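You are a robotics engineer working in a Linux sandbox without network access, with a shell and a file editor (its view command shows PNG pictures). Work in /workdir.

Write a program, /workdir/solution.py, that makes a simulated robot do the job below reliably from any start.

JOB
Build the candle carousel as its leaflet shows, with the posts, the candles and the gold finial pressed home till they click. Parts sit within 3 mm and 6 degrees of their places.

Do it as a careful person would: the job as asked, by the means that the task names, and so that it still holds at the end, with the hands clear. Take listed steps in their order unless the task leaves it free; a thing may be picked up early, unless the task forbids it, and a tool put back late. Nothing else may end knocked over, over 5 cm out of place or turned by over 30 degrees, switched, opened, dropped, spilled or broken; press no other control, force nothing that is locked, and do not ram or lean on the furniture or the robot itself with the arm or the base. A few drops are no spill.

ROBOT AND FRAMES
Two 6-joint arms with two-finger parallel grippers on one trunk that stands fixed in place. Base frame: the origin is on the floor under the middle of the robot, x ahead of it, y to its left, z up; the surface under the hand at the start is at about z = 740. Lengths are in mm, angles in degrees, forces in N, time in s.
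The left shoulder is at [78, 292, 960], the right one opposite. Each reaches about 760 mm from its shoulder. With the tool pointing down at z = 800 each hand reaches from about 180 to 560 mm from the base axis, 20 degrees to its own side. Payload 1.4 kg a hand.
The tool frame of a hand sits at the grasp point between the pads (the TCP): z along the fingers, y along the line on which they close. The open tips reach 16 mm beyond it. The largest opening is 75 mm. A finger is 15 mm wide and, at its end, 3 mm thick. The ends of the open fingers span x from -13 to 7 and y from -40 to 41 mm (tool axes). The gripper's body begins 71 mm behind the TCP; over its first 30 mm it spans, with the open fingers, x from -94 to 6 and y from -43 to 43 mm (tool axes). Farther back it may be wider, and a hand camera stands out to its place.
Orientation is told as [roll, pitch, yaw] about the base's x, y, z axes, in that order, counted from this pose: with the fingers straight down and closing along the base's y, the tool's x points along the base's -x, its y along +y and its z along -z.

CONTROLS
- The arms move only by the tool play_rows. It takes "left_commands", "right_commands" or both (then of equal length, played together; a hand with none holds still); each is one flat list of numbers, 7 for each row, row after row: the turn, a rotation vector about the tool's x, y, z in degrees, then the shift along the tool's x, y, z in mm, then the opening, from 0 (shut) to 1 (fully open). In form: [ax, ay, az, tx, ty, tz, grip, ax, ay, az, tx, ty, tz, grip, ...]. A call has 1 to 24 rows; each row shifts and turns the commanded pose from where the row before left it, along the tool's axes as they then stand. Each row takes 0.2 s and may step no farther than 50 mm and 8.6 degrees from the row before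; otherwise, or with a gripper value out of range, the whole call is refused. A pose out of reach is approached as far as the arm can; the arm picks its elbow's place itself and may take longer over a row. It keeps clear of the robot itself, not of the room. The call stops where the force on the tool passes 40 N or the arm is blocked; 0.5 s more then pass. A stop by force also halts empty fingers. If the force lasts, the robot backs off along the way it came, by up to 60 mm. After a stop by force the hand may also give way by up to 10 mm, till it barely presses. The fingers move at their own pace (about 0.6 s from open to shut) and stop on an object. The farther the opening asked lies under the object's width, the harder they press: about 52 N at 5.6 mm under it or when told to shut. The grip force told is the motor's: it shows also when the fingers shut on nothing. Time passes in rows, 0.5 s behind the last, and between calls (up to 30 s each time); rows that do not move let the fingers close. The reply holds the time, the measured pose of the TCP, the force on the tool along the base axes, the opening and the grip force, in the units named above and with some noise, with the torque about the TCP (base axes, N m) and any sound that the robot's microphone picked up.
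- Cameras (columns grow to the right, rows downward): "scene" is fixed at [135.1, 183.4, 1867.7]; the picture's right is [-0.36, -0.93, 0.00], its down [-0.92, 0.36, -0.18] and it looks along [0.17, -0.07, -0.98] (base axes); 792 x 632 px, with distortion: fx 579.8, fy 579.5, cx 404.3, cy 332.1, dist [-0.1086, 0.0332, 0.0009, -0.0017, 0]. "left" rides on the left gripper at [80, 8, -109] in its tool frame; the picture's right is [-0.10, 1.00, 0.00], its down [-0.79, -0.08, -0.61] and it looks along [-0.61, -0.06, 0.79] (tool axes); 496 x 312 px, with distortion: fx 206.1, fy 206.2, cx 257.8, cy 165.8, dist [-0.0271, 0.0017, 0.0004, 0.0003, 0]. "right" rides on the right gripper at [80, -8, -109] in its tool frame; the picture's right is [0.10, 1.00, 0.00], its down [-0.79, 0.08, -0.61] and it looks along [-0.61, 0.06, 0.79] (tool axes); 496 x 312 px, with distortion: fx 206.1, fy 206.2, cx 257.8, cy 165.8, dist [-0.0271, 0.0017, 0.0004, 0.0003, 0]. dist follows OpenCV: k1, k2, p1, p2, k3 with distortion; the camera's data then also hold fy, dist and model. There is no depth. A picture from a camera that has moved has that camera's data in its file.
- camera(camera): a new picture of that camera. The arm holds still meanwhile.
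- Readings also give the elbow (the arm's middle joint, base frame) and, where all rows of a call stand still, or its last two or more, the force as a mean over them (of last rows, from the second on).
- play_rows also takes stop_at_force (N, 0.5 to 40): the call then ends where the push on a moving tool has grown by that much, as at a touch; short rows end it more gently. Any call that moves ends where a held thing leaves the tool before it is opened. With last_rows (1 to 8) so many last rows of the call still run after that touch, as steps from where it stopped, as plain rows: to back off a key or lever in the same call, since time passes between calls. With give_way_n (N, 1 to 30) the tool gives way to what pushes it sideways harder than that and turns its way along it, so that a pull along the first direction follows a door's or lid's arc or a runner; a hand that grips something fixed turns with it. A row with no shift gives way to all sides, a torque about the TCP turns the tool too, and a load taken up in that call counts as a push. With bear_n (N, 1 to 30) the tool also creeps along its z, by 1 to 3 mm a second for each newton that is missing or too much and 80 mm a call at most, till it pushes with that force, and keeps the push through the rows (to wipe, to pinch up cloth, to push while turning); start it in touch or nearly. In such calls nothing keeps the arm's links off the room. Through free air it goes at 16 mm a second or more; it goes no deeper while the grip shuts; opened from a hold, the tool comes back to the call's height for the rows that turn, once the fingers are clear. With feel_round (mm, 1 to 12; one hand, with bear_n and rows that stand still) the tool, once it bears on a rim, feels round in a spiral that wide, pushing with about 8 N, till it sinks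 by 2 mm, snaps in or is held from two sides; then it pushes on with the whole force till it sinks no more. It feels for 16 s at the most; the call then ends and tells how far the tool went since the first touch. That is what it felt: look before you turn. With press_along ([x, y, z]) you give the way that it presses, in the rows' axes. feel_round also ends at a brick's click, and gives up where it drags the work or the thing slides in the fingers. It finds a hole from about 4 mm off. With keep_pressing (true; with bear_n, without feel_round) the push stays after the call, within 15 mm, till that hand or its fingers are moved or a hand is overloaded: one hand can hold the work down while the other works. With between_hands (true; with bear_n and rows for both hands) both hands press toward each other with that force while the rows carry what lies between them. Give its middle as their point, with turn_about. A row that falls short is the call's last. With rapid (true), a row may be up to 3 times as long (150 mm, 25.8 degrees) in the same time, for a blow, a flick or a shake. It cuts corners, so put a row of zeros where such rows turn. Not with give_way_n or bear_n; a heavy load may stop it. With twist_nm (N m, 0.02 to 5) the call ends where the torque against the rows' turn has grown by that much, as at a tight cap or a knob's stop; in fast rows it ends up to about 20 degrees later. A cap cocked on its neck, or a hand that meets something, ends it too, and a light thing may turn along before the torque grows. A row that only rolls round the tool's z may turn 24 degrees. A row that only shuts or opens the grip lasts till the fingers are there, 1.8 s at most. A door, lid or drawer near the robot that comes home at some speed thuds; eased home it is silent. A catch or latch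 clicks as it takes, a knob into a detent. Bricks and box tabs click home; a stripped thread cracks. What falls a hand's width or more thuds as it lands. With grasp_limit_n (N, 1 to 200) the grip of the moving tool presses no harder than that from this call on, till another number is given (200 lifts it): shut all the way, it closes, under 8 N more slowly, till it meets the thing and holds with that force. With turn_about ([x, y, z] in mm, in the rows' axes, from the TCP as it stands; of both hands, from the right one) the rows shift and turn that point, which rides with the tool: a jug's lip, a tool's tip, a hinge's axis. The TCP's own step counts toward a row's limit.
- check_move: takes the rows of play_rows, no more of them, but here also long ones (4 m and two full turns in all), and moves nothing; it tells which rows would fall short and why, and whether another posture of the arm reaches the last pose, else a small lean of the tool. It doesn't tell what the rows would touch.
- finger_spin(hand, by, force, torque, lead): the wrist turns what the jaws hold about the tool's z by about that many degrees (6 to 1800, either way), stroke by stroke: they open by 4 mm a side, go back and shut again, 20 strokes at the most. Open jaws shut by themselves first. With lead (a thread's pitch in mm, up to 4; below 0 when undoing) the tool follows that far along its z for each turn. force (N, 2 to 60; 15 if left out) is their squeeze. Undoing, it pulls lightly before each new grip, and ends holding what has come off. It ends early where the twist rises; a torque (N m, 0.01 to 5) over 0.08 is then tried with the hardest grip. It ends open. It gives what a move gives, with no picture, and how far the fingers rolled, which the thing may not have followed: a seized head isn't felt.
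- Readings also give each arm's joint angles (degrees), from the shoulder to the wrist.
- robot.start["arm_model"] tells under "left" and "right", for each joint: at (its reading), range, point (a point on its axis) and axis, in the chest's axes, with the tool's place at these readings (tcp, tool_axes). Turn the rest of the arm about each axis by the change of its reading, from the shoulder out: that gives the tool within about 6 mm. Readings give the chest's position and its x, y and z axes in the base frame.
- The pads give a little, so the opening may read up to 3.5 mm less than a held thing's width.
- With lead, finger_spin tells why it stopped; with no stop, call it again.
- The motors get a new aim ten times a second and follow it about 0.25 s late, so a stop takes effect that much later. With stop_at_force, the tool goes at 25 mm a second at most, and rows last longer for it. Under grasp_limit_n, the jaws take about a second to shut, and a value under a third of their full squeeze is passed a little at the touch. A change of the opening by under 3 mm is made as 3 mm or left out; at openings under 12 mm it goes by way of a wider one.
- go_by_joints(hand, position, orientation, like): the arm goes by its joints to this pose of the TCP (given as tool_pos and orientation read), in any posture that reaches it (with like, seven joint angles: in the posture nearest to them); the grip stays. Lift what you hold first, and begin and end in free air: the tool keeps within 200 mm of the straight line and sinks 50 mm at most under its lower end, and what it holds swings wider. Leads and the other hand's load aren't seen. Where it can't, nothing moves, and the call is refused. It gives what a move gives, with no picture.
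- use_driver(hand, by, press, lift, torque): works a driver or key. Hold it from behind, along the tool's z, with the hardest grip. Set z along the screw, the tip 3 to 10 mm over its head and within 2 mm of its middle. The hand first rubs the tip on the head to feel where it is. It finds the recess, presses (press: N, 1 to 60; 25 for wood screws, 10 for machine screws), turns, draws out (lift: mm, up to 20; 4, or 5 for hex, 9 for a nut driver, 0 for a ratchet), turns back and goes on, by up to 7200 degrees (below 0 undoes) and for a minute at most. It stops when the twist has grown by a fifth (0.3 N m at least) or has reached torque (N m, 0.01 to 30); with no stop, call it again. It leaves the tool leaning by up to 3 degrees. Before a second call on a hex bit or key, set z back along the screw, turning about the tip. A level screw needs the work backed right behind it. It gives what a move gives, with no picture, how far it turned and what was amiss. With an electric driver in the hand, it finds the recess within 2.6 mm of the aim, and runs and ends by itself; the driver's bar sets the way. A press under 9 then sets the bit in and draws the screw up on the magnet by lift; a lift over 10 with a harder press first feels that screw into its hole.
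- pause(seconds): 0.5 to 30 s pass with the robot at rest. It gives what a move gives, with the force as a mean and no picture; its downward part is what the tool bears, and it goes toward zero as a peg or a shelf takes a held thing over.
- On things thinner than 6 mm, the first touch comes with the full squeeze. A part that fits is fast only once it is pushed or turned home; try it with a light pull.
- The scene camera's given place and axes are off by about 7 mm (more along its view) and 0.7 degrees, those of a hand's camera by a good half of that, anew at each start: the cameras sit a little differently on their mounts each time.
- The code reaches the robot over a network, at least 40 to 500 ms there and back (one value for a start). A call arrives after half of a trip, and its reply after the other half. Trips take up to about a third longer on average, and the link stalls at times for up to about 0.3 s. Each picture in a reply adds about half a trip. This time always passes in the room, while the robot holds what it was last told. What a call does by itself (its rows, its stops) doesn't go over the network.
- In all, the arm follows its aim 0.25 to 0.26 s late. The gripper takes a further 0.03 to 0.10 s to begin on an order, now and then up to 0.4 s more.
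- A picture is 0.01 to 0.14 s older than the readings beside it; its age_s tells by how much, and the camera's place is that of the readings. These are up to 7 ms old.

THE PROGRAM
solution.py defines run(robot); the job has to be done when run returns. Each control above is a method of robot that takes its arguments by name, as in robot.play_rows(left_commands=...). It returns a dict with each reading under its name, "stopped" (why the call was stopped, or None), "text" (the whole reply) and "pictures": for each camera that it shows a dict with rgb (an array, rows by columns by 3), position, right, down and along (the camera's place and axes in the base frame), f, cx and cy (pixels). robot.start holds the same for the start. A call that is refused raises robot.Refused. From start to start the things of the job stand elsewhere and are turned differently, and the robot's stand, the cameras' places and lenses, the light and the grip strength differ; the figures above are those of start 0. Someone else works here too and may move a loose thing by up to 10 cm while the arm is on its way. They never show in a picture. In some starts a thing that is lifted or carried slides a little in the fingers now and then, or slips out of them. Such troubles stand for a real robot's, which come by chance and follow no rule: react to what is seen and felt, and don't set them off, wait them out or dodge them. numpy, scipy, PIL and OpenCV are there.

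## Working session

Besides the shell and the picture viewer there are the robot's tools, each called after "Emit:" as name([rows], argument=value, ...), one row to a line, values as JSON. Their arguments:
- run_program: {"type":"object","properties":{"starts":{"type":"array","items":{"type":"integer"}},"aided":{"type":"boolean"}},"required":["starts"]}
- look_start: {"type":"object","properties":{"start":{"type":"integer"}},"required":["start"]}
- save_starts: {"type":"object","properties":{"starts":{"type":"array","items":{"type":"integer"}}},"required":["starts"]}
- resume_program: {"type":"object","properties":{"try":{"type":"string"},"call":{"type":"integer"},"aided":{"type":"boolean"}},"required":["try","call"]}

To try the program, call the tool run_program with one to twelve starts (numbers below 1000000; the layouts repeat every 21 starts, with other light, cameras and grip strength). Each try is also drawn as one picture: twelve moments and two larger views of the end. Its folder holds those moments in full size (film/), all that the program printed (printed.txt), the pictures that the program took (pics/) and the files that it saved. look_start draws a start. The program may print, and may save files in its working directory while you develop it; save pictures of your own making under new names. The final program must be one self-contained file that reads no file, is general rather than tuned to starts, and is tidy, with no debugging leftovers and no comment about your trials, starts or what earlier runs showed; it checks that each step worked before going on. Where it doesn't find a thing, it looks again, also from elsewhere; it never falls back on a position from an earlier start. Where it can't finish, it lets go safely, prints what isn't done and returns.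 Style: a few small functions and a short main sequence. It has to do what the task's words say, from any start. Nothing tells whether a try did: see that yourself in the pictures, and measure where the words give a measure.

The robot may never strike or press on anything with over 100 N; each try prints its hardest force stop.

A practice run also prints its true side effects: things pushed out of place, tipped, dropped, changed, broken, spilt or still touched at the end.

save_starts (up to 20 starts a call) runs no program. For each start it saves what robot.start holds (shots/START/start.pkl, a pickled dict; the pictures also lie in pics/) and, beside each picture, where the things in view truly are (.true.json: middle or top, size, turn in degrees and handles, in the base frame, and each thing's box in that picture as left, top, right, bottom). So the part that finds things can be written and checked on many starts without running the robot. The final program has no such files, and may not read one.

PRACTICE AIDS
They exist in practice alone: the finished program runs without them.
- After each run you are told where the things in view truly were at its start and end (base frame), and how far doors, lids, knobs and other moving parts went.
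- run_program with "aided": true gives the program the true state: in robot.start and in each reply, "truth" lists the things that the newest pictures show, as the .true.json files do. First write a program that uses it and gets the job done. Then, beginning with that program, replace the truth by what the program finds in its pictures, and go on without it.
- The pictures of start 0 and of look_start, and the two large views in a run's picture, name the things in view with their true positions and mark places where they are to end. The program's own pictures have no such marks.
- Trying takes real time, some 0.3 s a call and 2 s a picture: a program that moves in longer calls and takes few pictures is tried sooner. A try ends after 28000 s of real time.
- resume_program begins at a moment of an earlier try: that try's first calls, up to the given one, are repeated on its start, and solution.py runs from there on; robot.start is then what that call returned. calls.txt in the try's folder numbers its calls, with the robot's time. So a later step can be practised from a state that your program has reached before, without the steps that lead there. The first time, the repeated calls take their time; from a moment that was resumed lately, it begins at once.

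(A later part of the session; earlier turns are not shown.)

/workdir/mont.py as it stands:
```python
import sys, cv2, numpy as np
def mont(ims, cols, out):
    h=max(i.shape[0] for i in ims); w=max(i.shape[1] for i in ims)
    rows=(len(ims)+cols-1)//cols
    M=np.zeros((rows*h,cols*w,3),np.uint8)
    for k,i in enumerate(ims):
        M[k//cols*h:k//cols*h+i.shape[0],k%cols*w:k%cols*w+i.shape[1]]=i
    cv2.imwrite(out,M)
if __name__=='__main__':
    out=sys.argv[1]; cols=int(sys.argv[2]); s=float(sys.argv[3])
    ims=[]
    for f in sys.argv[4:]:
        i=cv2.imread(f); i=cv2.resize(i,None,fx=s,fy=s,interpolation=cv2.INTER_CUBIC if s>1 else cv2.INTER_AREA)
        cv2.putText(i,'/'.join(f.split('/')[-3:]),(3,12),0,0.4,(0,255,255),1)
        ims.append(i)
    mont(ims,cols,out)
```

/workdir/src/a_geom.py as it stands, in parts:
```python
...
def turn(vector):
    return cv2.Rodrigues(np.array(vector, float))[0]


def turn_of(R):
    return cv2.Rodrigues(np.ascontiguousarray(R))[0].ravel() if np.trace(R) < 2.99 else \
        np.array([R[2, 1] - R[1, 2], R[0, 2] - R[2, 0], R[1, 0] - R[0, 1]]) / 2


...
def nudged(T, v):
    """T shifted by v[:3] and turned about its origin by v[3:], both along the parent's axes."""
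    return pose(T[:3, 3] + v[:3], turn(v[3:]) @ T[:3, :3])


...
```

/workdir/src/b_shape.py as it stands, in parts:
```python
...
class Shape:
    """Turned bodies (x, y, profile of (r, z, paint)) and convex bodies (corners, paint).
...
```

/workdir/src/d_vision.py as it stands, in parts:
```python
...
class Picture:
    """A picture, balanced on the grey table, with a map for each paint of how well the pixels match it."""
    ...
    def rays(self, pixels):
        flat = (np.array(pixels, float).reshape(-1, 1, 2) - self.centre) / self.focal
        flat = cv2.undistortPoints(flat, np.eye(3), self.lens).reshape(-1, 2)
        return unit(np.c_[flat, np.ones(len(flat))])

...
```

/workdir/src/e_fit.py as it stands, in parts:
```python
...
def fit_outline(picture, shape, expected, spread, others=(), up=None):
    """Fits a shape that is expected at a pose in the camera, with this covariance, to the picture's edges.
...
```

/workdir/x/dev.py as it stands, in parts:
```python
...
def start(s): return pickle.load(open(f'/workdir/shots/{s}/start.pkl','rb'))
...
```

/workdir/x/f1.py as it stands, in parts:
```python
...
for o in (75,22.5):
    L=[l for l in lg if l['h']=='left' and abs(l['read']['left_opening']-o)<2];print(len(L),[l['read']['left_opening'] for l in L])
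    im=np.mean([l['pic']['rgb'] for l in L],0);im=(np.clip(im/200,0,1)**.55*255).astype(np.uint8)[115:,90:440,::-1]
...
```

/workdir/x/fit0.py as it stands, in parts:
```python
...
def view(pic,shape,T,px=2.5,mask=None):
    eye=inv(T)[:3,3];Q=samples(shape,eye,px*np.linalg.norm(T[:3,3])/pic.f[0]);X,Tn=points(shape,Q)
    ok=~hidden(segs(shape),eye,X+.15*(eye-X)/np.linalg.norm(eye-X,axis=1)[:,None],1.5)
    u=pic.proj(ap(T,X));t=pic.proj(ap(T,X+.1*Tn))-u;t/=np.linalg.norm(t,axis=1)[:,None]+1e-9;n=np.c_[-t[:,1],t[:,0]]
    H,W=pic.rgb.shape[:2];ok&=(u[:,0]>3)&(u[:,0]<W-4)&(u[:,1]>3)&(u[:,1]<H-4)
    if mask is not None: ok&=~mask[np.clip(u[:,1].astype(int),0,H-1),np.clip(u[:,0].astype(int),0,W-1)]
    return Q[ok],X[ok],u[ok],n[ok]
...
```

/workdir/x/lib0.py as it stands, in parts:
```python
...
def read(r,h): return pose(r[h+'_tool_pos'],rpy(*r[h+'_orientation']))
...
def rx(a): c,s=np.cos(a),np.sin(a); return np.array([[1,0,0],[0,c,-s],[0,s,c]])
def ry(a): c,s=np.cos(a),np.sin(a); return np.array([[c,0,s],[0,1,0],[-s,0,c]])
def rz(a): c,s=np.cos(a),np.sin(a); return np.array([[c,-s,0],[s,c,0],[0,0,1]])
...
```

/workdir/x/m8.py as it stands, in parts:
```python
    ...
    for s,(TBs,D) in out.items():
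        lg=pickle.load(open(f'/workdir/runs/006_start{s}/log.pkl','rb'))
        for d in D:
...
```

View /workdir/v/a.png

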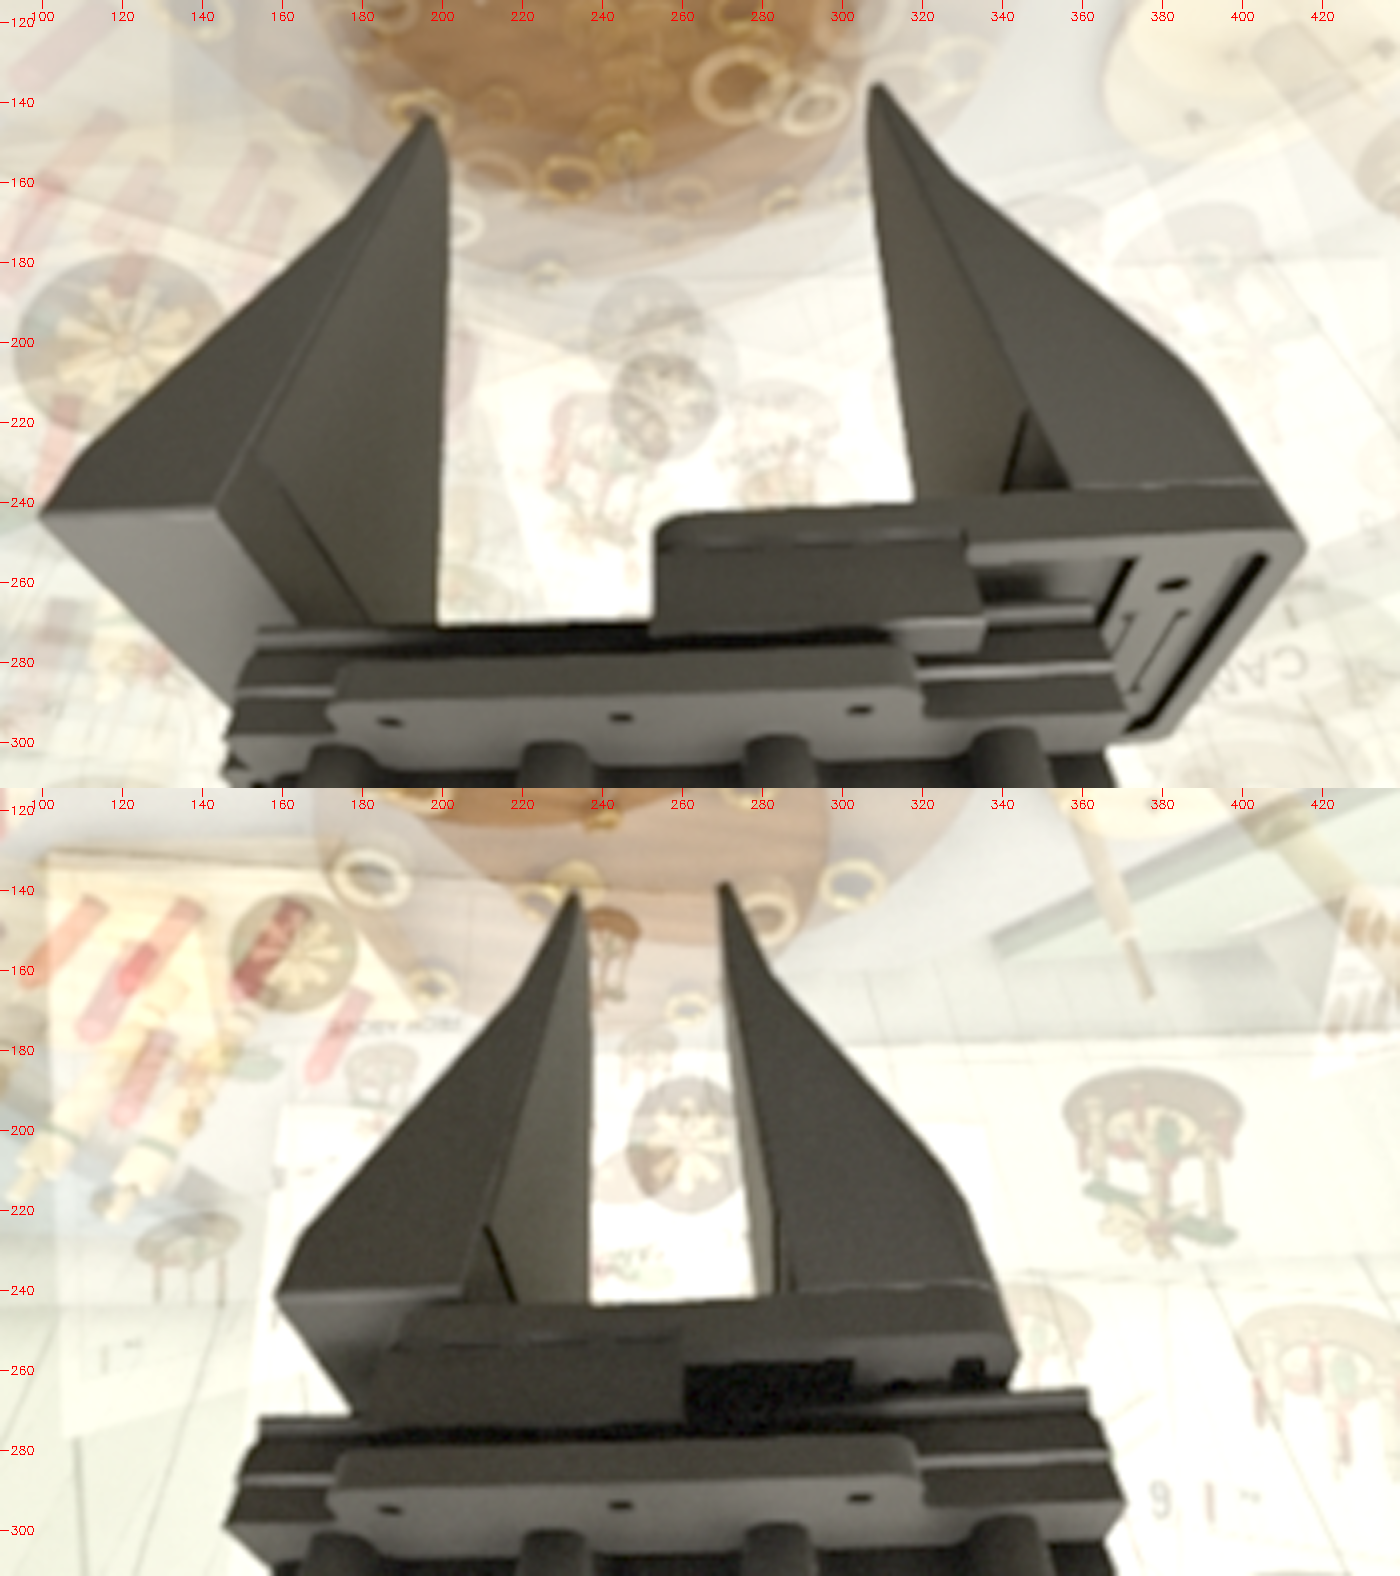

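```bash
cd /workdir; cat > x/f2.py <<'E'
from dev import *
import lib0
lg=pickle.load(open('/workdir/runs/006_start36/log.pkl','rb'));l=lg[5];p=Picture(l['pic']);M=inv(lib0.read(l['read'],'left'))@p.stated
M=nudged(M,np.r_[-2.9,3.9,.1,.35*DEG,0,-.11*DEG]);print(M)
def tri(a,b,s):
    A=0;B=0
    for u,o in((a,75.1),(b,23)):
        d=M[:3,:3]@p.rays([u])[0];c=M[:3,3]-[0,s*o/2,0];Pj=np.eye(3)-np.outer(d,d);A=A+Pj;B=B+Pj@c
    return np.linalg.solve(A,B)
for n,a,b,s in[('tip',(196.6,143.1),(232.9,140.6),-1),('k1',(176.6,168.4),(219.6,165.1),-1),('k2',(109.1,229.6),(165.1,226.9),-1),('root',(99.9,242.9),(158.4,241.6),-1),('iroot',(143.9,242.4),(205.1,240.6),-1),('tip',(308.9,135.4),(270.9,137.9),1),('k1',(327.1,158.6),(282.6,161.1),1),('k2',(387.6,206.6),(327.6,212),1),('root',(416.4,251.4),(344.6,256.9),1)]: print(n,tri(a,b,s))
def on(u,ax,v):
    d=M[:3,:3]@p.rays([u])[0];return M[:3,3]+d*(v-M[ax,3])/d[ax]
for u in[(200,149),(201.6,157),(202,180),(201,210),(200.3,240),(199.4,270.9)]: print('A back',on(u,1,-37.55))
for u in[(306.5,145),(307.5,160),(310,180),(314,210),(318,239)]: print('B back',on(u,1,37.55))
for u in[(253.4,244.6),(252.6,270),(154,272),(364,270),(199,271)]: print('x=6',on(u,0,6))
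E
python3 x/f2.py
```

```text
[[  -0.09   -0.79   -0.61   77.14]
 [   1.     -0.07   -0.06   11.95]
 [   0.01   -0.61    0.79 -109.81]
 [   0.      0.      0.      1.  ]]
tip [ 4.85 -1.72 14.65]
k1 [  6.13  -6.31 -14.83]
k2 [  6.38 -23.78 -56.65]
root [  5.82 -24.46 -63.07]
iroot [  5.14  -5.03 -63.12]
tip [ 4.28  1.84 14.54]
k1 [  3.12   7.58 -11.62]
k2 [  3.33  23.87 -50.49]
root [  2.02  25.12 -70.63]
A back [  0.85 -37.55  13.16]
A back [ -4.98 -37.55  11.49]
A back [-16.42 -37.55  -0.7 ]
A back [-28.32 -37.55 -18.04]
A back [-39.65 -37.55 -33.75]
A back [-50.09 -37.55 -49.01]
B back [-1.74 37.55 11.73]
B back [-10.16  37.55   5.61]
B back [-18.44  37.55  -5.93]
B back [-29.24  37.55 -22.75]
B back [-38.28  37.55 -37.93]
x=6 [  6.     3.22 -66.51]
x=6 [  6.     3.16 -76.14]
x=6 [  6.   -32.57 -75.75]
x=6 [  6.    40.09 -77.77]
x=6 [  6.   -15.86 -75.85]
```

```bash
cd /workdir; cat > src/c_parts.py <<'E'


def box(xs, ys, zs):
    return [(x, y, z) for x in xs for y in ys for z in zs]


def around(count, radius):
    return [(radius * np.cos(a), radius * np.sin(a)) for a in np.arange(count) * 2 * np.pi / count]


def blade(angle):
    corners = [(r, side * half * 0.87, 7 + side * half * 0.5 + lift)
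               for r, half in ((11, 3), (69, 12)) for side in (-1, 1) for lift in (-1, 1)]
    return np.array(corners) @ rz(angle).T, PINE


SOCKETS = [(78, 0), (-78, 0)]
CUPS = [(58, 62), (58, -62), (-58, 62), (-58, -62)]
PEGS = around(3, 34)
SLOTS = {"post 1": (0, 30), "post 2": (60, 30), "candle 1": (-60, -30), "candle 2": (0, -30),
         "candle 3": (60, -30), "candle 4": (-60, 30)}

SHAPES = {
    "base": Shape(
        [(0, 0, [(104.2, 0, WALNUT), (105.9, 3, WALNUT), (106.1, 8, WALNUT), (103.3, 14, WALNUT), (100.4, 18, WALNUT),
                 (11.9, 18, PLAIN), (11.9, 22.6, BRASS), (2.5, 22.6, PLAIN), (2.5, 52, PLAIN), (0, 57, PLAIN)])]
        + [(x, y, [(14, 18, PINE), (14, 31, PINE), (9.05, 31, PLAIN), (9.05, 18, PLAIN)]) for x, y in SOCKETS]
        + [(x, y, [(10.75, 18, PLAIN), (10.75, 28.5, BRASS), (7.2, 28.5, PLAIN), (7.2, 18, PLAIN)]) for x, y in CUPS]),
    "turntable": Shape(
        [(0, 0, [(0, 0, PLAIN), (53, 0, RED), (53, 6, PINE), (9, 6, PINE), (9, 70, PINE), (6.5, 70, PINE),
                 (6.5, 145, PINE), (3, 145, BRASS), (3, 178, BRASS), (0, 179, PLAIN)])]
        + [(x, y, [(3, 6, PINE), (3, 14, PINE), (0, 14, PLAIN)]) for x, y in PEGS]),
    "toadstool": Shape([(0, 0, [(0, 0, PALE), (8.5, 0, PALE), (8.5, 24, RED), (14, 24, RED), (15, 34, RED),
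                                (11, 42, RED), (0, 46, PLAIN)])]),
    "tree": Shape([(0, 0, [(0, 0, PLAIN), (11, 0, PLAIN), (11, 12, GREEN), (15, 12, GREEN), (15, 20, GREEN), (10, 29, GREEN),
                           (13, 29, GREEN), (13, 36, GREEN), (0, 62, PLAIN)])]),
    "post": Shape([(0, 0, [(0, 0, PINE), (8.5, 0, PINE), (8.5, 25, PLAIN), (8.5, 42, PINE), (8, 50, PINE), (9, 112, GREEN), (9, 118, PINE),
                           (9, 133, PINE), (3.7, 133, PINE), (3.7, 146, PINE), (0, 146, PLAIN)])]),
    "candle": Shape([(0, 0, [(0, 0, RED), (6.8, 0, RED), (6.8, 59, RED), (1.5, 66, RED), (0, 66, PLAIN)])]),
    "bridge": Shape([(x, 0, [(r, 14.1, PLAIN), (0, 14.1, PLAIN)]) for x, r in ((-78, 4.5), (0, 6.5), (78, 4.5))],
                    [(box((-96, 96), (-14, 14), (0, 14)), GREEN)]),
    "fan": Shape([(0, 0, [(0, 0, RED), (13, 0, RED), (13, 24, RED), (3.5, 24, PLAIN), (0, 24, PLAIN)])],
                 [blade(k * np.pi / 4) for k in range(8)]),
    "finial": Shape([(0, 0, [(0, 0, PLAIN), (3.3, 0, BRASS), (9, 0, BRASS), (9, 12, BRASS), (11, 20, BRASS), (8.5, 26, BRASS),
                             (2.5, 30, BRASS), (0.5, 36, BRASS), (0, 36, PLAIN)])]),
    "block": Shape(hulls=[(box((-85, 85), (-52, 52), (0, 23)), PINE)]),
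}


def hand_shape(side, opening):
    """The gripper with its camera, in the tool's frame."""
    sign = 1 if side == "left" else -1
    tip = [(5.5, 0, 15.5), (5.5, 3, 15.5), (-4, 0, 15), (-4, 2, 15)]
    knee = [(5.5, 0, -14), (5.5, 6.8, -14), (-25, 0, -14), (-25, 2, -14)]
    root = [(5.5, 0, -63), (5.5, 24, -54), (5.5, 25, -63), (-60, 0, -63), (-60, 10, -63)]
    hulls = [(np.array(corners) * [1, way, 1] + [0, way * opening / 2, 0], paint) for way in (-1, 1)
             for corners, paint in ((tip + knee, BLACK), (knee + root, BLACK),
                                    (box((-94, 5.5), (0, 25), (-71, -63)), PLAIN))]
    hulls.append((box((-94, 5.5), (sign * (opening / 2 - 35), sign * opening / 2), (-76, -64)), PLAIN))
    hulls.append((box((-94, 6), (-43, 43), (-101, -74)), PLAIN))
    hulls.append((box((-95, -10), (-33, 33), (-205, -101)), PLAIN))
    return Shape(hulls=hulls)
E
cat > src/f_kin.py <<'E'


# ---------------------------------------------------------------- the arms' geometry

SIDES = ("left", "right")
SHOULDERS = {"left": np.array([60.0, 300, 960]), "right": np.array([60.0, -300, 960])}
WRIST_TO_TCP = np.array([44, 0, 166.3])
DOWNWARD = np.diag([-1.0, 1, -1])
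JOINT_RANGE = np.array([[-148, -88, -88, -178, -88, -118], [148, 118, 85, -2, 88, 118]]) * DEG
BACKLASH = np.array([0.16, 0.02, 0, 0, 0.06, 0.03]) * DEG
FRICTION = np.array([0.23, 0.85, 0.6, 0.4, 0.45, 0.42]) * DEG


def forward(q):
    """The tool's pose from the shoulder at these joint angles."""
    plane, pitch = rz(q[0]), ry(q[1] + q[2] + q[3])
    wrist = plane @ ([20, 0, 0] + ry(q[1])[:, 2] * 264 + ry(q[1] + q[2]) @ [245, 0, 60] - pitch[:, 2] * 74)
    R = plane @ pitch @ rx(q[4]) @ rz(q[5]) @ DOWNWARD
    return pose(wrist + R @ WRIST_TO_TCP, R)


def inverse(T):
    """Joint angles for a pose from the shoulder, and how many mm the arm could still stretch there."""
    wrist = T[:3, 3] - T[:3, :3] @ WRIST_TO_TCP
    bearing = np.arctan2(wrist[1], wrist[0])
    M = rz(-bearing) @ T[:3, :3] @ DOWNWARD
    pitch = np.arctan2(M[0, 2], M[2, 2])
    x, z = np.hypot(*wrist[:2]) - 20 + 74 * np.sin(pitch), wrist[2] + 74 * np.cos(pitch)
    span, forearm = np.hypot(x, z), np.hypot(245, 60)
    upper = np.arctan2(x, z) - np.arccos(np.clip((264 ** 2 + span ** 2 - forearm ** 2) / (528 * span), -1, 1))
    elbow = np.arctan2(60, 245) - np.arctan2(z - 264 * np.cos(upper), x - 264 * np.sin(upper)) - upper
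    return np.array([bearing, upper, elbow, pitch - upper - elbow, -np.arcsin(np.clip(M[1, 2], -1, 1)),
                     np.arctan2(M[1, 0], M[1, 1])]), 264 + forearm - span


def leverage(q):
    """How far ahead of each joint the weight beyond it hangs, in metres."""
    elbow = 0.264 * np.sin(q[1])
    forearm = 0.245 * np.cos(q[1] + q[2]) + 0.06 * np.sin(q[1] + q[2])
    hand = -0.18 * np.sin(q[1] + q[2] + q[3]) * np.cos(q[4])
    return np.array([0, 3.4 * elbow + 2.2 * forearm + 1.4 * hand, 2.2 * forearm + 1.4 * hand, 1.4 * hand, 0, 0])


def facing(yaw, tilt):
    """The tool's axes with the fingers leaning forward from straight down by tilt, toward yaw."""
    return rz(yaw) @ ry(-tilt) @ DOWNWARD


def tool_reading(reply, side):
    roll, pitch, yaw = np.array(reply[side + "_orientation"]) * DEG
    return pose(reply[side + "_tool_pos"] - SHOULDERS[side], rz(yaw) @ ry(pitch) @ rx(roll) @ DOWNWARD)
E
cat > src/g_world.py <<'E'


# ---------------------------------------------------------------- what is known of the world

def doubts(shift, tilt=0.0, spin=0.0):
    """Standard deviations of a nudge: shift in mm (one or three), tilt and spin in degrees."""
    return np.r_[np.ones(3) * shift, np.array([tilt, tilt, spin]) * DEG]


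def kind(name):
    return name.split()[0]


class World:
    """A Kalman filter over the poses of parts and cameras and the errors of the arms.

    Every frame has a parent, an anchor pose in it and a nudge to that pose, which is part of the state."""

    def __init__(self, start):
        self.state, self.covariance = np.zeros(0), np.zeros((0, 0))
        self.rows, self.parent, self.anchor = {}, {}, {}
        self.joints, self.hands, self.stated_mount = {}, {}, {}
        self.put("scene camera", None, Picture(start["pictures"]["scene"]).stated, doubts(8, 0.7, 0.7))
        for side in SIDES:
            model = start["arm_model"][side]
            tool = pose(model["tcp"] + 960 * UP, turn(turn_of(np.array(model["tool_axes"]).T @ DOWNWARD)) @ DOWNWARD)
            self.stated_mount[side] = inv(tool) @ Picture(start["pictures"][side]).stated
            self.put(side + " shoulder", None, pose(SHOULDERS[side] - 8 * UP, ry(-0.8 * DEG)), doubts([18, 12, 6], 0.5))
            self.reset(side + " offsets", np.array([1, 1, 1, 4, 3.5, 3.5]) * DEG)
            self.reset(side + " sag", np.array([0, 0.5, 0.5, 0.8, 0, 0]) * DEG)
            self.reset(side + " play", PLAY)
            self.put(side, side + " shoulder", np.eye(4), doubts(1.5, 0.2, 0.2))
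            self.put(side + " camera", side, self.stated_mount[side], doubts(3.5, 0.4, 0.4))
            self.joints[side] = inverse(tool_reading(start, side))[0]
            self.hands[side] = hand_shape(side, start[side + "_opening"])

    def reset(self, name, deviations):
        if name not in self.rows:
            self.rows[name] = np.arange(6) + len(self.state)
            self.state, self.covariance = np.pad(self.state, (0, 6)), np.pad(self.covariance, (0, 6))
        rows = self.rows[name]
        self.state[rows] = self.covariance[rows] = self.covariance[:, rows] = 0
        self.covariance[rows, rows] = deviations ** 2

    def loosen(self, name, deviations):
        self.covariance[self.rows[name], self.rows[name]] += deviations ** 2

    def put(self, name, parent, local, deviations):
        self.parent[name], self.anchor[name] = parent, local
        self.reset(name, deviations)

    def hand_over(self, name, parent, deviations):
        self.put(name, parent, self.relative(parent, name), deviations)

    def arm_moved(self, side, joints):
        """Takes new joint angles; the farther the arm went, the less is known of the play in its joints."""
        kept = np.exp(-np.abs(joints - self.joints[side]).max() / (6 * DEG))
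        rows = self.rows[side + " play"]
        self.state[rows] *= kept
        self.covariance[rows] *= kept
        self.covariance[:, rows] *= kept
        self.loosen(side + " play", PLAY * np.sqrt(1 - kept ** 2))
        self.joints[side] = joints

    def bend(self, side, q, state):
        part = [state[self.rows[side + name]] for name in (" offsets", " play", " sag")]
        return part[0] + part[1] + part[2] * leverage(q)

    def pose(self, name, state=None):
        if name is None:
            return np.eye(4)
        state = self.state if state is None else state
        local = nudged(self.anchor[name], state[self.rows[name]])
        if name in SIDES:
            local = forward(self.joints[name] + self.bend(name, self.joints[name], state)) @ local
        return self.pose(self.parent[name], state) @ local

    def relative(self, frame, name, state=None):
        return inv(self.pose(frame, state)) @ self.pose(name, state)

    def solve(self, side, T):
        """Joint readings at which the tool truly has pose T, and the arm's stretch to spare."""
        flange = inv(self.pose(side + " shoulder")) @ T @ inv(nudged(self.anchor[side], self.state[self.rows[side]]))
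        q, spare = inverse(flange)
        return q - self.bend(side, q, self.state), spare

    def chain(self, name):
        if name is None:
            return []
        errors = [name + part for part in (" offsets", " play", " sag")] if name in SIDES else []
        return [name] + errors + self.chain(self.parent[name])

    def sensitivity(self, frame, name, state, about):
        """The nudge from the pose `about` to the pose of name in frame, and its derivative by the state."""
        now = gap(about, self.relative(frame, name, state))
        slope = np.zeros((6, len(state)))
        for block in set(self.chain(frame)) ^ set(self.chain(name)):
            for row in self.rows[block]:
                if self.covariance[row, row] > 0:
                    moved = state.copy()
                    moved[row] += 1e-4
                    slope[:, row] = (gap(about, self.relative(frame, name, moved)) - now) * 1e4
        return now, slope

    def spread(self, frame, name):
        slope = self.sensitivity(frame, name, self.state, self.relative(frame, name))[1]
        return slope @ self.covariance @ slope.T

    def learn(self, frame, name, measured, information, pull):
        """Takes in a measurement of the pose of name in frame."""
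        state = self.state
        for _ in range(3):
            off, slope = self.sensitivity(frame, name, state, measured)
            shared = self.covariance @ slope.T
            gain = shared @ np.linalg.inv(np.eye(6) + information @ slope @ shared)
            before, state = state, self.state + gain @ (pull - information @ (off + slope @ (self.state - state)))
            if np.abs(slope[3:] @ (state - before)).max() < 0.3 * DEG:
                break
        self.state = state
        self.covariance -= gain @ information @ shared.T
        self.covariance = (self.covariance + self.covariance.T) / 2

    def things(self):
        return [name for name in self.parent if kind(name) in SHAPES]

    def shape(self, name):
        return self.hands[name] if name in SIDES else SHAPES[kind(name)]

    def fit(self, picture, camera, name, expected=None, spread=None):
        """Fits a thing's outline to a picture, near where it is believed to be unless told otherwise."""
        eye = inv(self.pose(camera))
        others = [(self.shape(other), eye @ self.pose(other)) for other in self.things() + list(SIDES) if other != name]
        if expected is None:
            expected, spread = self.relative(camera, name), self.spread(camera, name)
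        return fit_outline(picture, self.shape(name), expected, spread, others, eye[:3, 2])

    def observe(self, picture, camera, name, needed=0.55):
        """Learns from a thing in a picture. Gives the share of its outline that was found, None if out of view."""
        fit = self.fit(picture, camera, name)
        if fit and fit[3] >= needed:
            self.learn(camera, name, *fit[:3])
        return fit and fit[3]


PLAY = np.array([0.08, 0.06, 0.07, 0.08, 0.06, 0.1]) * DEG
E
cat > src/h_arm.py <<'E'


# ---------------------------------------------------------------- moving an arm

class Arm:
    """Moves one arm to true poses, making up for the friction and backlash of its joints."""

    def __init__(self, robot, world, side):
        self.robot, self.world, self.side = robot, world, side
        self.aim = tool_reading(robot.start, side)
        self.motors = inverse(self.aim)[0]
        self.slack = np.zeros(6)
        self.lead = {1: FRICTION.copy(), -1: -FRICTION}
        self.opening = self.width = 75.0
        self.reply = robot.start

    def pose(self):
        return self.world.pose(self.side)

    def track(self, motors):
        self.slack = np.clip(self.slack - (motors - self.motors), -BACKLASH, BACKLASH)
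        self.motors = motors

    def read(self, tool):
        self.track(inverse(tool)[0])
        self.world.arm_moved(self.side, self.motors + self.slack)

    def play(self, aims, **options):
        """Sends the tool's aim through these poses, a row for each."""
        for first in range(0, len(aims), 24):
            rows = []
            for aim in aims[first:first + 24]:
                step, self.aim = inv(self.aim) @ aim, aim
                rows += [*(turn_of(step[:3, :3]) / DEG), *step[:3, 3], self.opening / 75]
            self.reply = self.robot.play_rows(**{self.side + "_commands": [float(v) for v in rows]}, **options)
        self.read(tool_reading(self.reply, self.side))
        if abs(self.reply[self.side + "_opening"] - self.width) > 0.3:
            self.width = self.reply[self.side + "_opening"]
            self.world.hands[self.side] = hand_shape(self.side, self.width)

    def follow(self, path, rest=1, **options):
        """Moves the joints through a path of angles, each joint's aim leading by its friction."""
        links, way, aims = self.motors + self.slack, np.zeros(6), []
        aim = inverse(self.aim)[0]
        for q in path:
            moving = np.abs(q - links) > 0.015 * DEG
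            way, links = np.where(moving, np.sign(q - links), way), np.where(moving, q, links)
            aim = np.where(way == 0, aim, links + way * BACKLASH + np.where(way > 0, self.lead[1], self.lead[-1]))
            aims.append(forward(aim))
        for q in path[:-1]:
            self.track(q)
        self.play(aims + aims[-1:] * rest, **options)
        for sign, lead in self.lead.items():
            lead[way == sign] = np.clip(aim - self.motors, sign * FRICTION - 1.5 * DEG, sign * FRICTION + 1.5 * DEG)[way == sign]

    def line(self, goals, step=30.0):
        """Joint angles along straight lines through the goal poses, slowing down toward the last."""
        path, here, q = [], self.pose(), self.motors
        for number, goal in enumerate(goals):
            change, end = gap(here, goal), self.world.solve(self.side, goal)[0]
            count = int(max(np.linalg.norm(change[:3]) / step, np.linalg.norm(change[3:]) / (5.5 * DEG),
                            np.abs(end - q).max() / (6.5 * DEG))) + 1
            shares = np.arange(1, count + 1) / count
            if number == len(goals) - 1 and np.linalg.norm(change[:3]) / count > 8:
                shares = np.r_[shares[:-1], 1 - np.array([0.4, 0.1, 0]) / count]
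            path += [self.world.solve(self.side, nudged(here, change * share))[0] for share in shares]
            here, q = goal, end
        return path

    def move(self, *goals, step=30.0, **options):
        self.follow(self.line(goals, step), **options)

    def picture(self):
        """A picture from the hand's camera, taken at rest."""
        for _ in range(3):
            picture = Picture(self.robot.camera(camera=self.side)["pictures"][self.side])
            before = forward(self.motors)
            self.read(pose(-SHOULDERS[self.side]) @ picture.stated @ inv(self.world.stated_mount[self.side]))
            if np.linalg.norm(gap(before, forward(self.motors)) * doubts(1, 200 / DEG, 200 / DEG)) < 1.2:
                break
        return picture
E
cat > build.py <<'E'
import glob,sys
src=''.join(open(f).read() for f in sorted(glob.glob('/workdir/src/*.py')))
for f in sys.argv[1:]: src+='\n\n'+open(f).read()
open('/workdir/solution.py','w').write(src)
E
cat > x/t1.py <<'E'
from dev import *
import lib0,time
for s in (23,36):
    lg=pickle.load(open(f'/workdir/runs/006_start{s}/log.pkl','rb'));st=start(s);W=World(st);b=lg[0]['base']
    Ms=np.array([gap(W.stated_mount[l['h']],inv(lib0.read(l['read'],l['h']))@Picture(l['pic']).stated) for l in lg[8:] if l['tag']=='still'])/doubts(1,1,1);print('stated mount',Ms[:15].mean(0),Ms[:15].std(0))
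    W.put('base',None,pose(b['centre'][:2]+[740],rz(b['yaw']*DEG)),doubts([.3,.3,.3],.05,.3))
    for i,l in enumerate(lg):
        if l['tag']!='still': continue
        h=l['h'];p=Picture(l['pic']);q=inverse(pose(-SHOULDERS[h])@p.stated@inv(W.stated_mount[h]))[0]
        W.arm_moved(h,q-BACKLASH*np.sign(q-W.joints[h]));W.hands[h]=hand_shape(h,l['read'][h+'_opening']);t=time.time()
        e=W.relative(h+' camera','base');ff=W.observe(p,h+' camera',h);f=W.observe(p,h+' camera','base');g=gap(e,W.relative(h+' camera','base'))/doubts(1,1,1)
        if i%26<16 and s==36 or i%26==25: print(i,h,'%.2f %.2f'%(ff,f),g,W.state[W.rows[h+' camera']]/doubts(1,1,1),W.state[W.rows[h]][:3],'%.2f'%(time.time()-t))
E
python3 x/t1.py
```

```text
stated mount [-0.4   0.19 -0.05 -0.02  0.01 -0.03] [0.24 0.21 0.26 0.05 0.02 0.03]
25 left 0.71 0.89 [ 0.5   0.83  0.05 -0.07  0.06 -0.02] [-1.46 -0.37 -1.89  0.46 -0.25  0.53] [ 0.32 -0.58 -1.36] 0.08
51 right 0.70 0.91 [ 0.49  0.13  0.07 -0.02  0.06 -0.03] [-5.06 -2.3   2.32  0.02  0.08 -0.21] [ 1.19 -0.14 -1.41] 0.08
stated mount [-0.1   0.13  0.04 -0.03  0.03 -0.03] [0.39 0.19 0.26 0.06 0.12 0.03]
1 left 0.73 0.92 [-24.51  10.82  -4.9   -4.43  -4.33  -1.88] [-3.42  4.39 -0.1   0.56  0.27 -0.27] [-0.11 -0.09  0.01] 0.19
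3 left 0.72 0.84 [-0.4   0.17 -0.14  0.21  0.05  0.14] [-3.38  4.71  0.04  0.66  0.21 -0.17] [-0.03 -0.17  0.09] 0.10
5 left 0.70 0.90 [ 0.64 -2.27 -1.46  0.23 -0.02  0.13] [-3.47  4.58  0.12  0.64  0.23 -0.21] [-0.35  0.32 -0.05] 0.09
7 left 0.60 0.91 [-0.05  0.34 -0.7  -0.06 -0.14 -0.18] [-3.41  4.2   0.15  0.55  0.18 -0.34] [-0.27 -0.17 -0.22] 0.10
8 left 0.66 0.92 [-0.22  0.23  0.33 -0.04 -0.   -0.02] [-3.34  3.79  0.16  0.46  0.14 -0.48] [-0.15 -0.27 -0.25] 0.07
9 left 0.49 0.92 [ 0.21  1.03  0.96 -0.13  0.03  0.05] [-3.35  3.81  0.16  0.47  0.14 -0.47] [ 0.21 -0.87 -0.2 ] 0.09
10 left 0.55 0.92 [-0.16  1.25  0.03 -0.13 -0.01 -0.11] [-3.29  3.69  0.18  0.45  0.13 -0.53] [ 0.3  -0.87 -0.23] 0.09
11 left 0.68 0.92 [-0.97 -0.2  -0.24  0.01 -0.05  0.08] [-3.25  3.74  0.15  0.47  0.12 -0.51] [ 0.42 -0.55 -0.19] 0.08
12 left 0.71 0.88 [ 0.03  2.48  0.99 -0.25 -0.01  0.  ] [-3.28  3.8   0.12  0.49  0.14 -0.49] [ 0.31 -0.7  -0.15] 0.07
13 left 0.63 0.89 [-0.08  0.08 -0.03 -0.01 -0.02  0.02] [-3.33  3.81  0.12  0.49  0.16 -0.49] [ 0.32 -0.7  -0.12] 0.07
14 left 0.65 0.86 [-0.43  0.38 -0.11 -0.02 -0.01  0.02] [-3.36  3.81  0.12  0.49  0.16 -0.49] [ 0.34 -0.65 -0.1 ] 0.07
15 left 0.54 0.78 [ 0.7   1.5   1.29 -0.    0.03  0.11] [-3.36  3.81  0.12  0.49  0.17 -0.49] [ 0.6  -0.39 -0.94] 0.08
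25 left 0.68 0.88 [-0.21 -1.18  0.1   0.12 -0.02 -0.06] [-3.41  3.86  0.11  0.48  0.2  -0.46] [ 0.47 -0.18  0.08] 0.07
27 right 0.71 0.96 [12.14 34.03 -0.91 -4.55 -2.05  3.28] [-3.89 -1.96  6.51 -0.17  0.   -0.49] [-0.06 -0.05  0.08] 0.18
29 right 0.72 0.92 [ 0.1  -1.18  0.12  0.03  0.09 -0.14] [-3.94 -2.57  6.51 -0.25 -0.04 -0.72] [ 0.04  0.17 -0.02] 0.09
31 right 0.70 0.93 [-0.39  0.33 -0.36 -0.05 -0.08 -0.01] [-4.07 -2.18  6.55 -0.16  0.   -0.6 ] [ 0.14 -0.06  0.17] 0.10
33 right 0.65 0.91 [ 0.52 -1.05  0.    0.19  0.08 -0.05] [-4.11 -1.84  6.57 -0.1   0.02 -0.48] [ 0.   -0.    0.05] 0.09
34 right 0.61 0.94 [-0.77  0.98  0.69 -0.09 -0.08  0.14] [-4.11 -1.51  6.53 -0.01  0.03 -0.37] [ 0.41 -0.25 -0.13] 0.09
35 right 0.49 0.93 [ 0.73 -0.65  0.13  0.07  0.07 -0.03] [-4.11 -1.51  6.54 -0.01  0.02 -0.37] [ 0.38 -0.26 -0.18] 0.08
36 right 0.53 0.91 [-1.09 -0.82 -0.49  0.16 -0.08 -0.12] [-4.07 -1.5   6.57 -0.01 -0.01 -0.36] [-0.17 -0.26 -0.3 ] 0.09
37 right 0.71 0.93 [ 0.79 -0.47  0.06  0.05  0.06  0.01] [-4.04 -1.56  6.55 -0.03 -0.01 -0.38] [-0.22 -0.26 -0.4 ] 0.08
38 right 0.66 0.94 [ 0.12 -0.24 -0.11  0.03  0.02 -0.05] [-4.02 -1.64  6.56 -0.05 -0.02 -0.41] [-0.22 -0.37 -0.4 ] 0.08
39 right 0.73 0.97 [-0.08 -0.11  0.19  0.01 -0.02  0.03] [-4.09 -1.61  6.53 -0.04  0.02 -0.4 ] [-0.28 -0.43 -0.43] 0.08
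40 right 0.64 0.93 [-0.36 -0.38 -0.16  0.08 -0.04 -0.06] [-4.08 -1.51  6.55 -0.03  0.01 -0.37] [-0.26 -0.4  -0.5 ] 0.08
41 right 0.62 0.90 [ 0.2  -0.66 -0.12  0.08  0.01  0.03] [-4.09 -1.47  6.55 -0.01  0.   -0.36] [-0.28 -0.37 -0.53] 0.08
51 right 0.63 0.95 [ 0.34  0.58  0.19 -0.03  0.02  0.05] [-4.07 -1.23  6.6   0.03 -0.02 -0.26] [-0.01 -0.34 -0.81] 0.08
```

```bash
cd /workdir && ls && ls src x runs && wc -l src/*.py
```

```text
build.py
mont.py
pics
runs
shots
solution.py
src
start0
tab.py
v
x
runs:
003_start3
004_start1
005_start1
006_start1
006_start23
006_start36

src:
a_geom.py
b_shape.py
c_parts.py
d_vision.py
e_fit.py
f_kin.py
g_world.py
h_arm.py

x:
baseP.pkl
basefit.pkl
cal.pkl
cal2.pkl
col.py
dev.py
f1.py
f2.py
fit0.py
lib0.py
m1.py
m2.py
m3.py
m4.py
m5.py
m6.py
m7.py
m8.py
m9.py
t1.py
   69 src/a_geom.py
   90 src/b_shape.py
   62 src/c_parts.py
  141 src/d_vision.py
   59 src/e_fit.py
   51 src/f_kin.py
  145 src/g_world.py
   81 src/h_arm.py
  698 total
```

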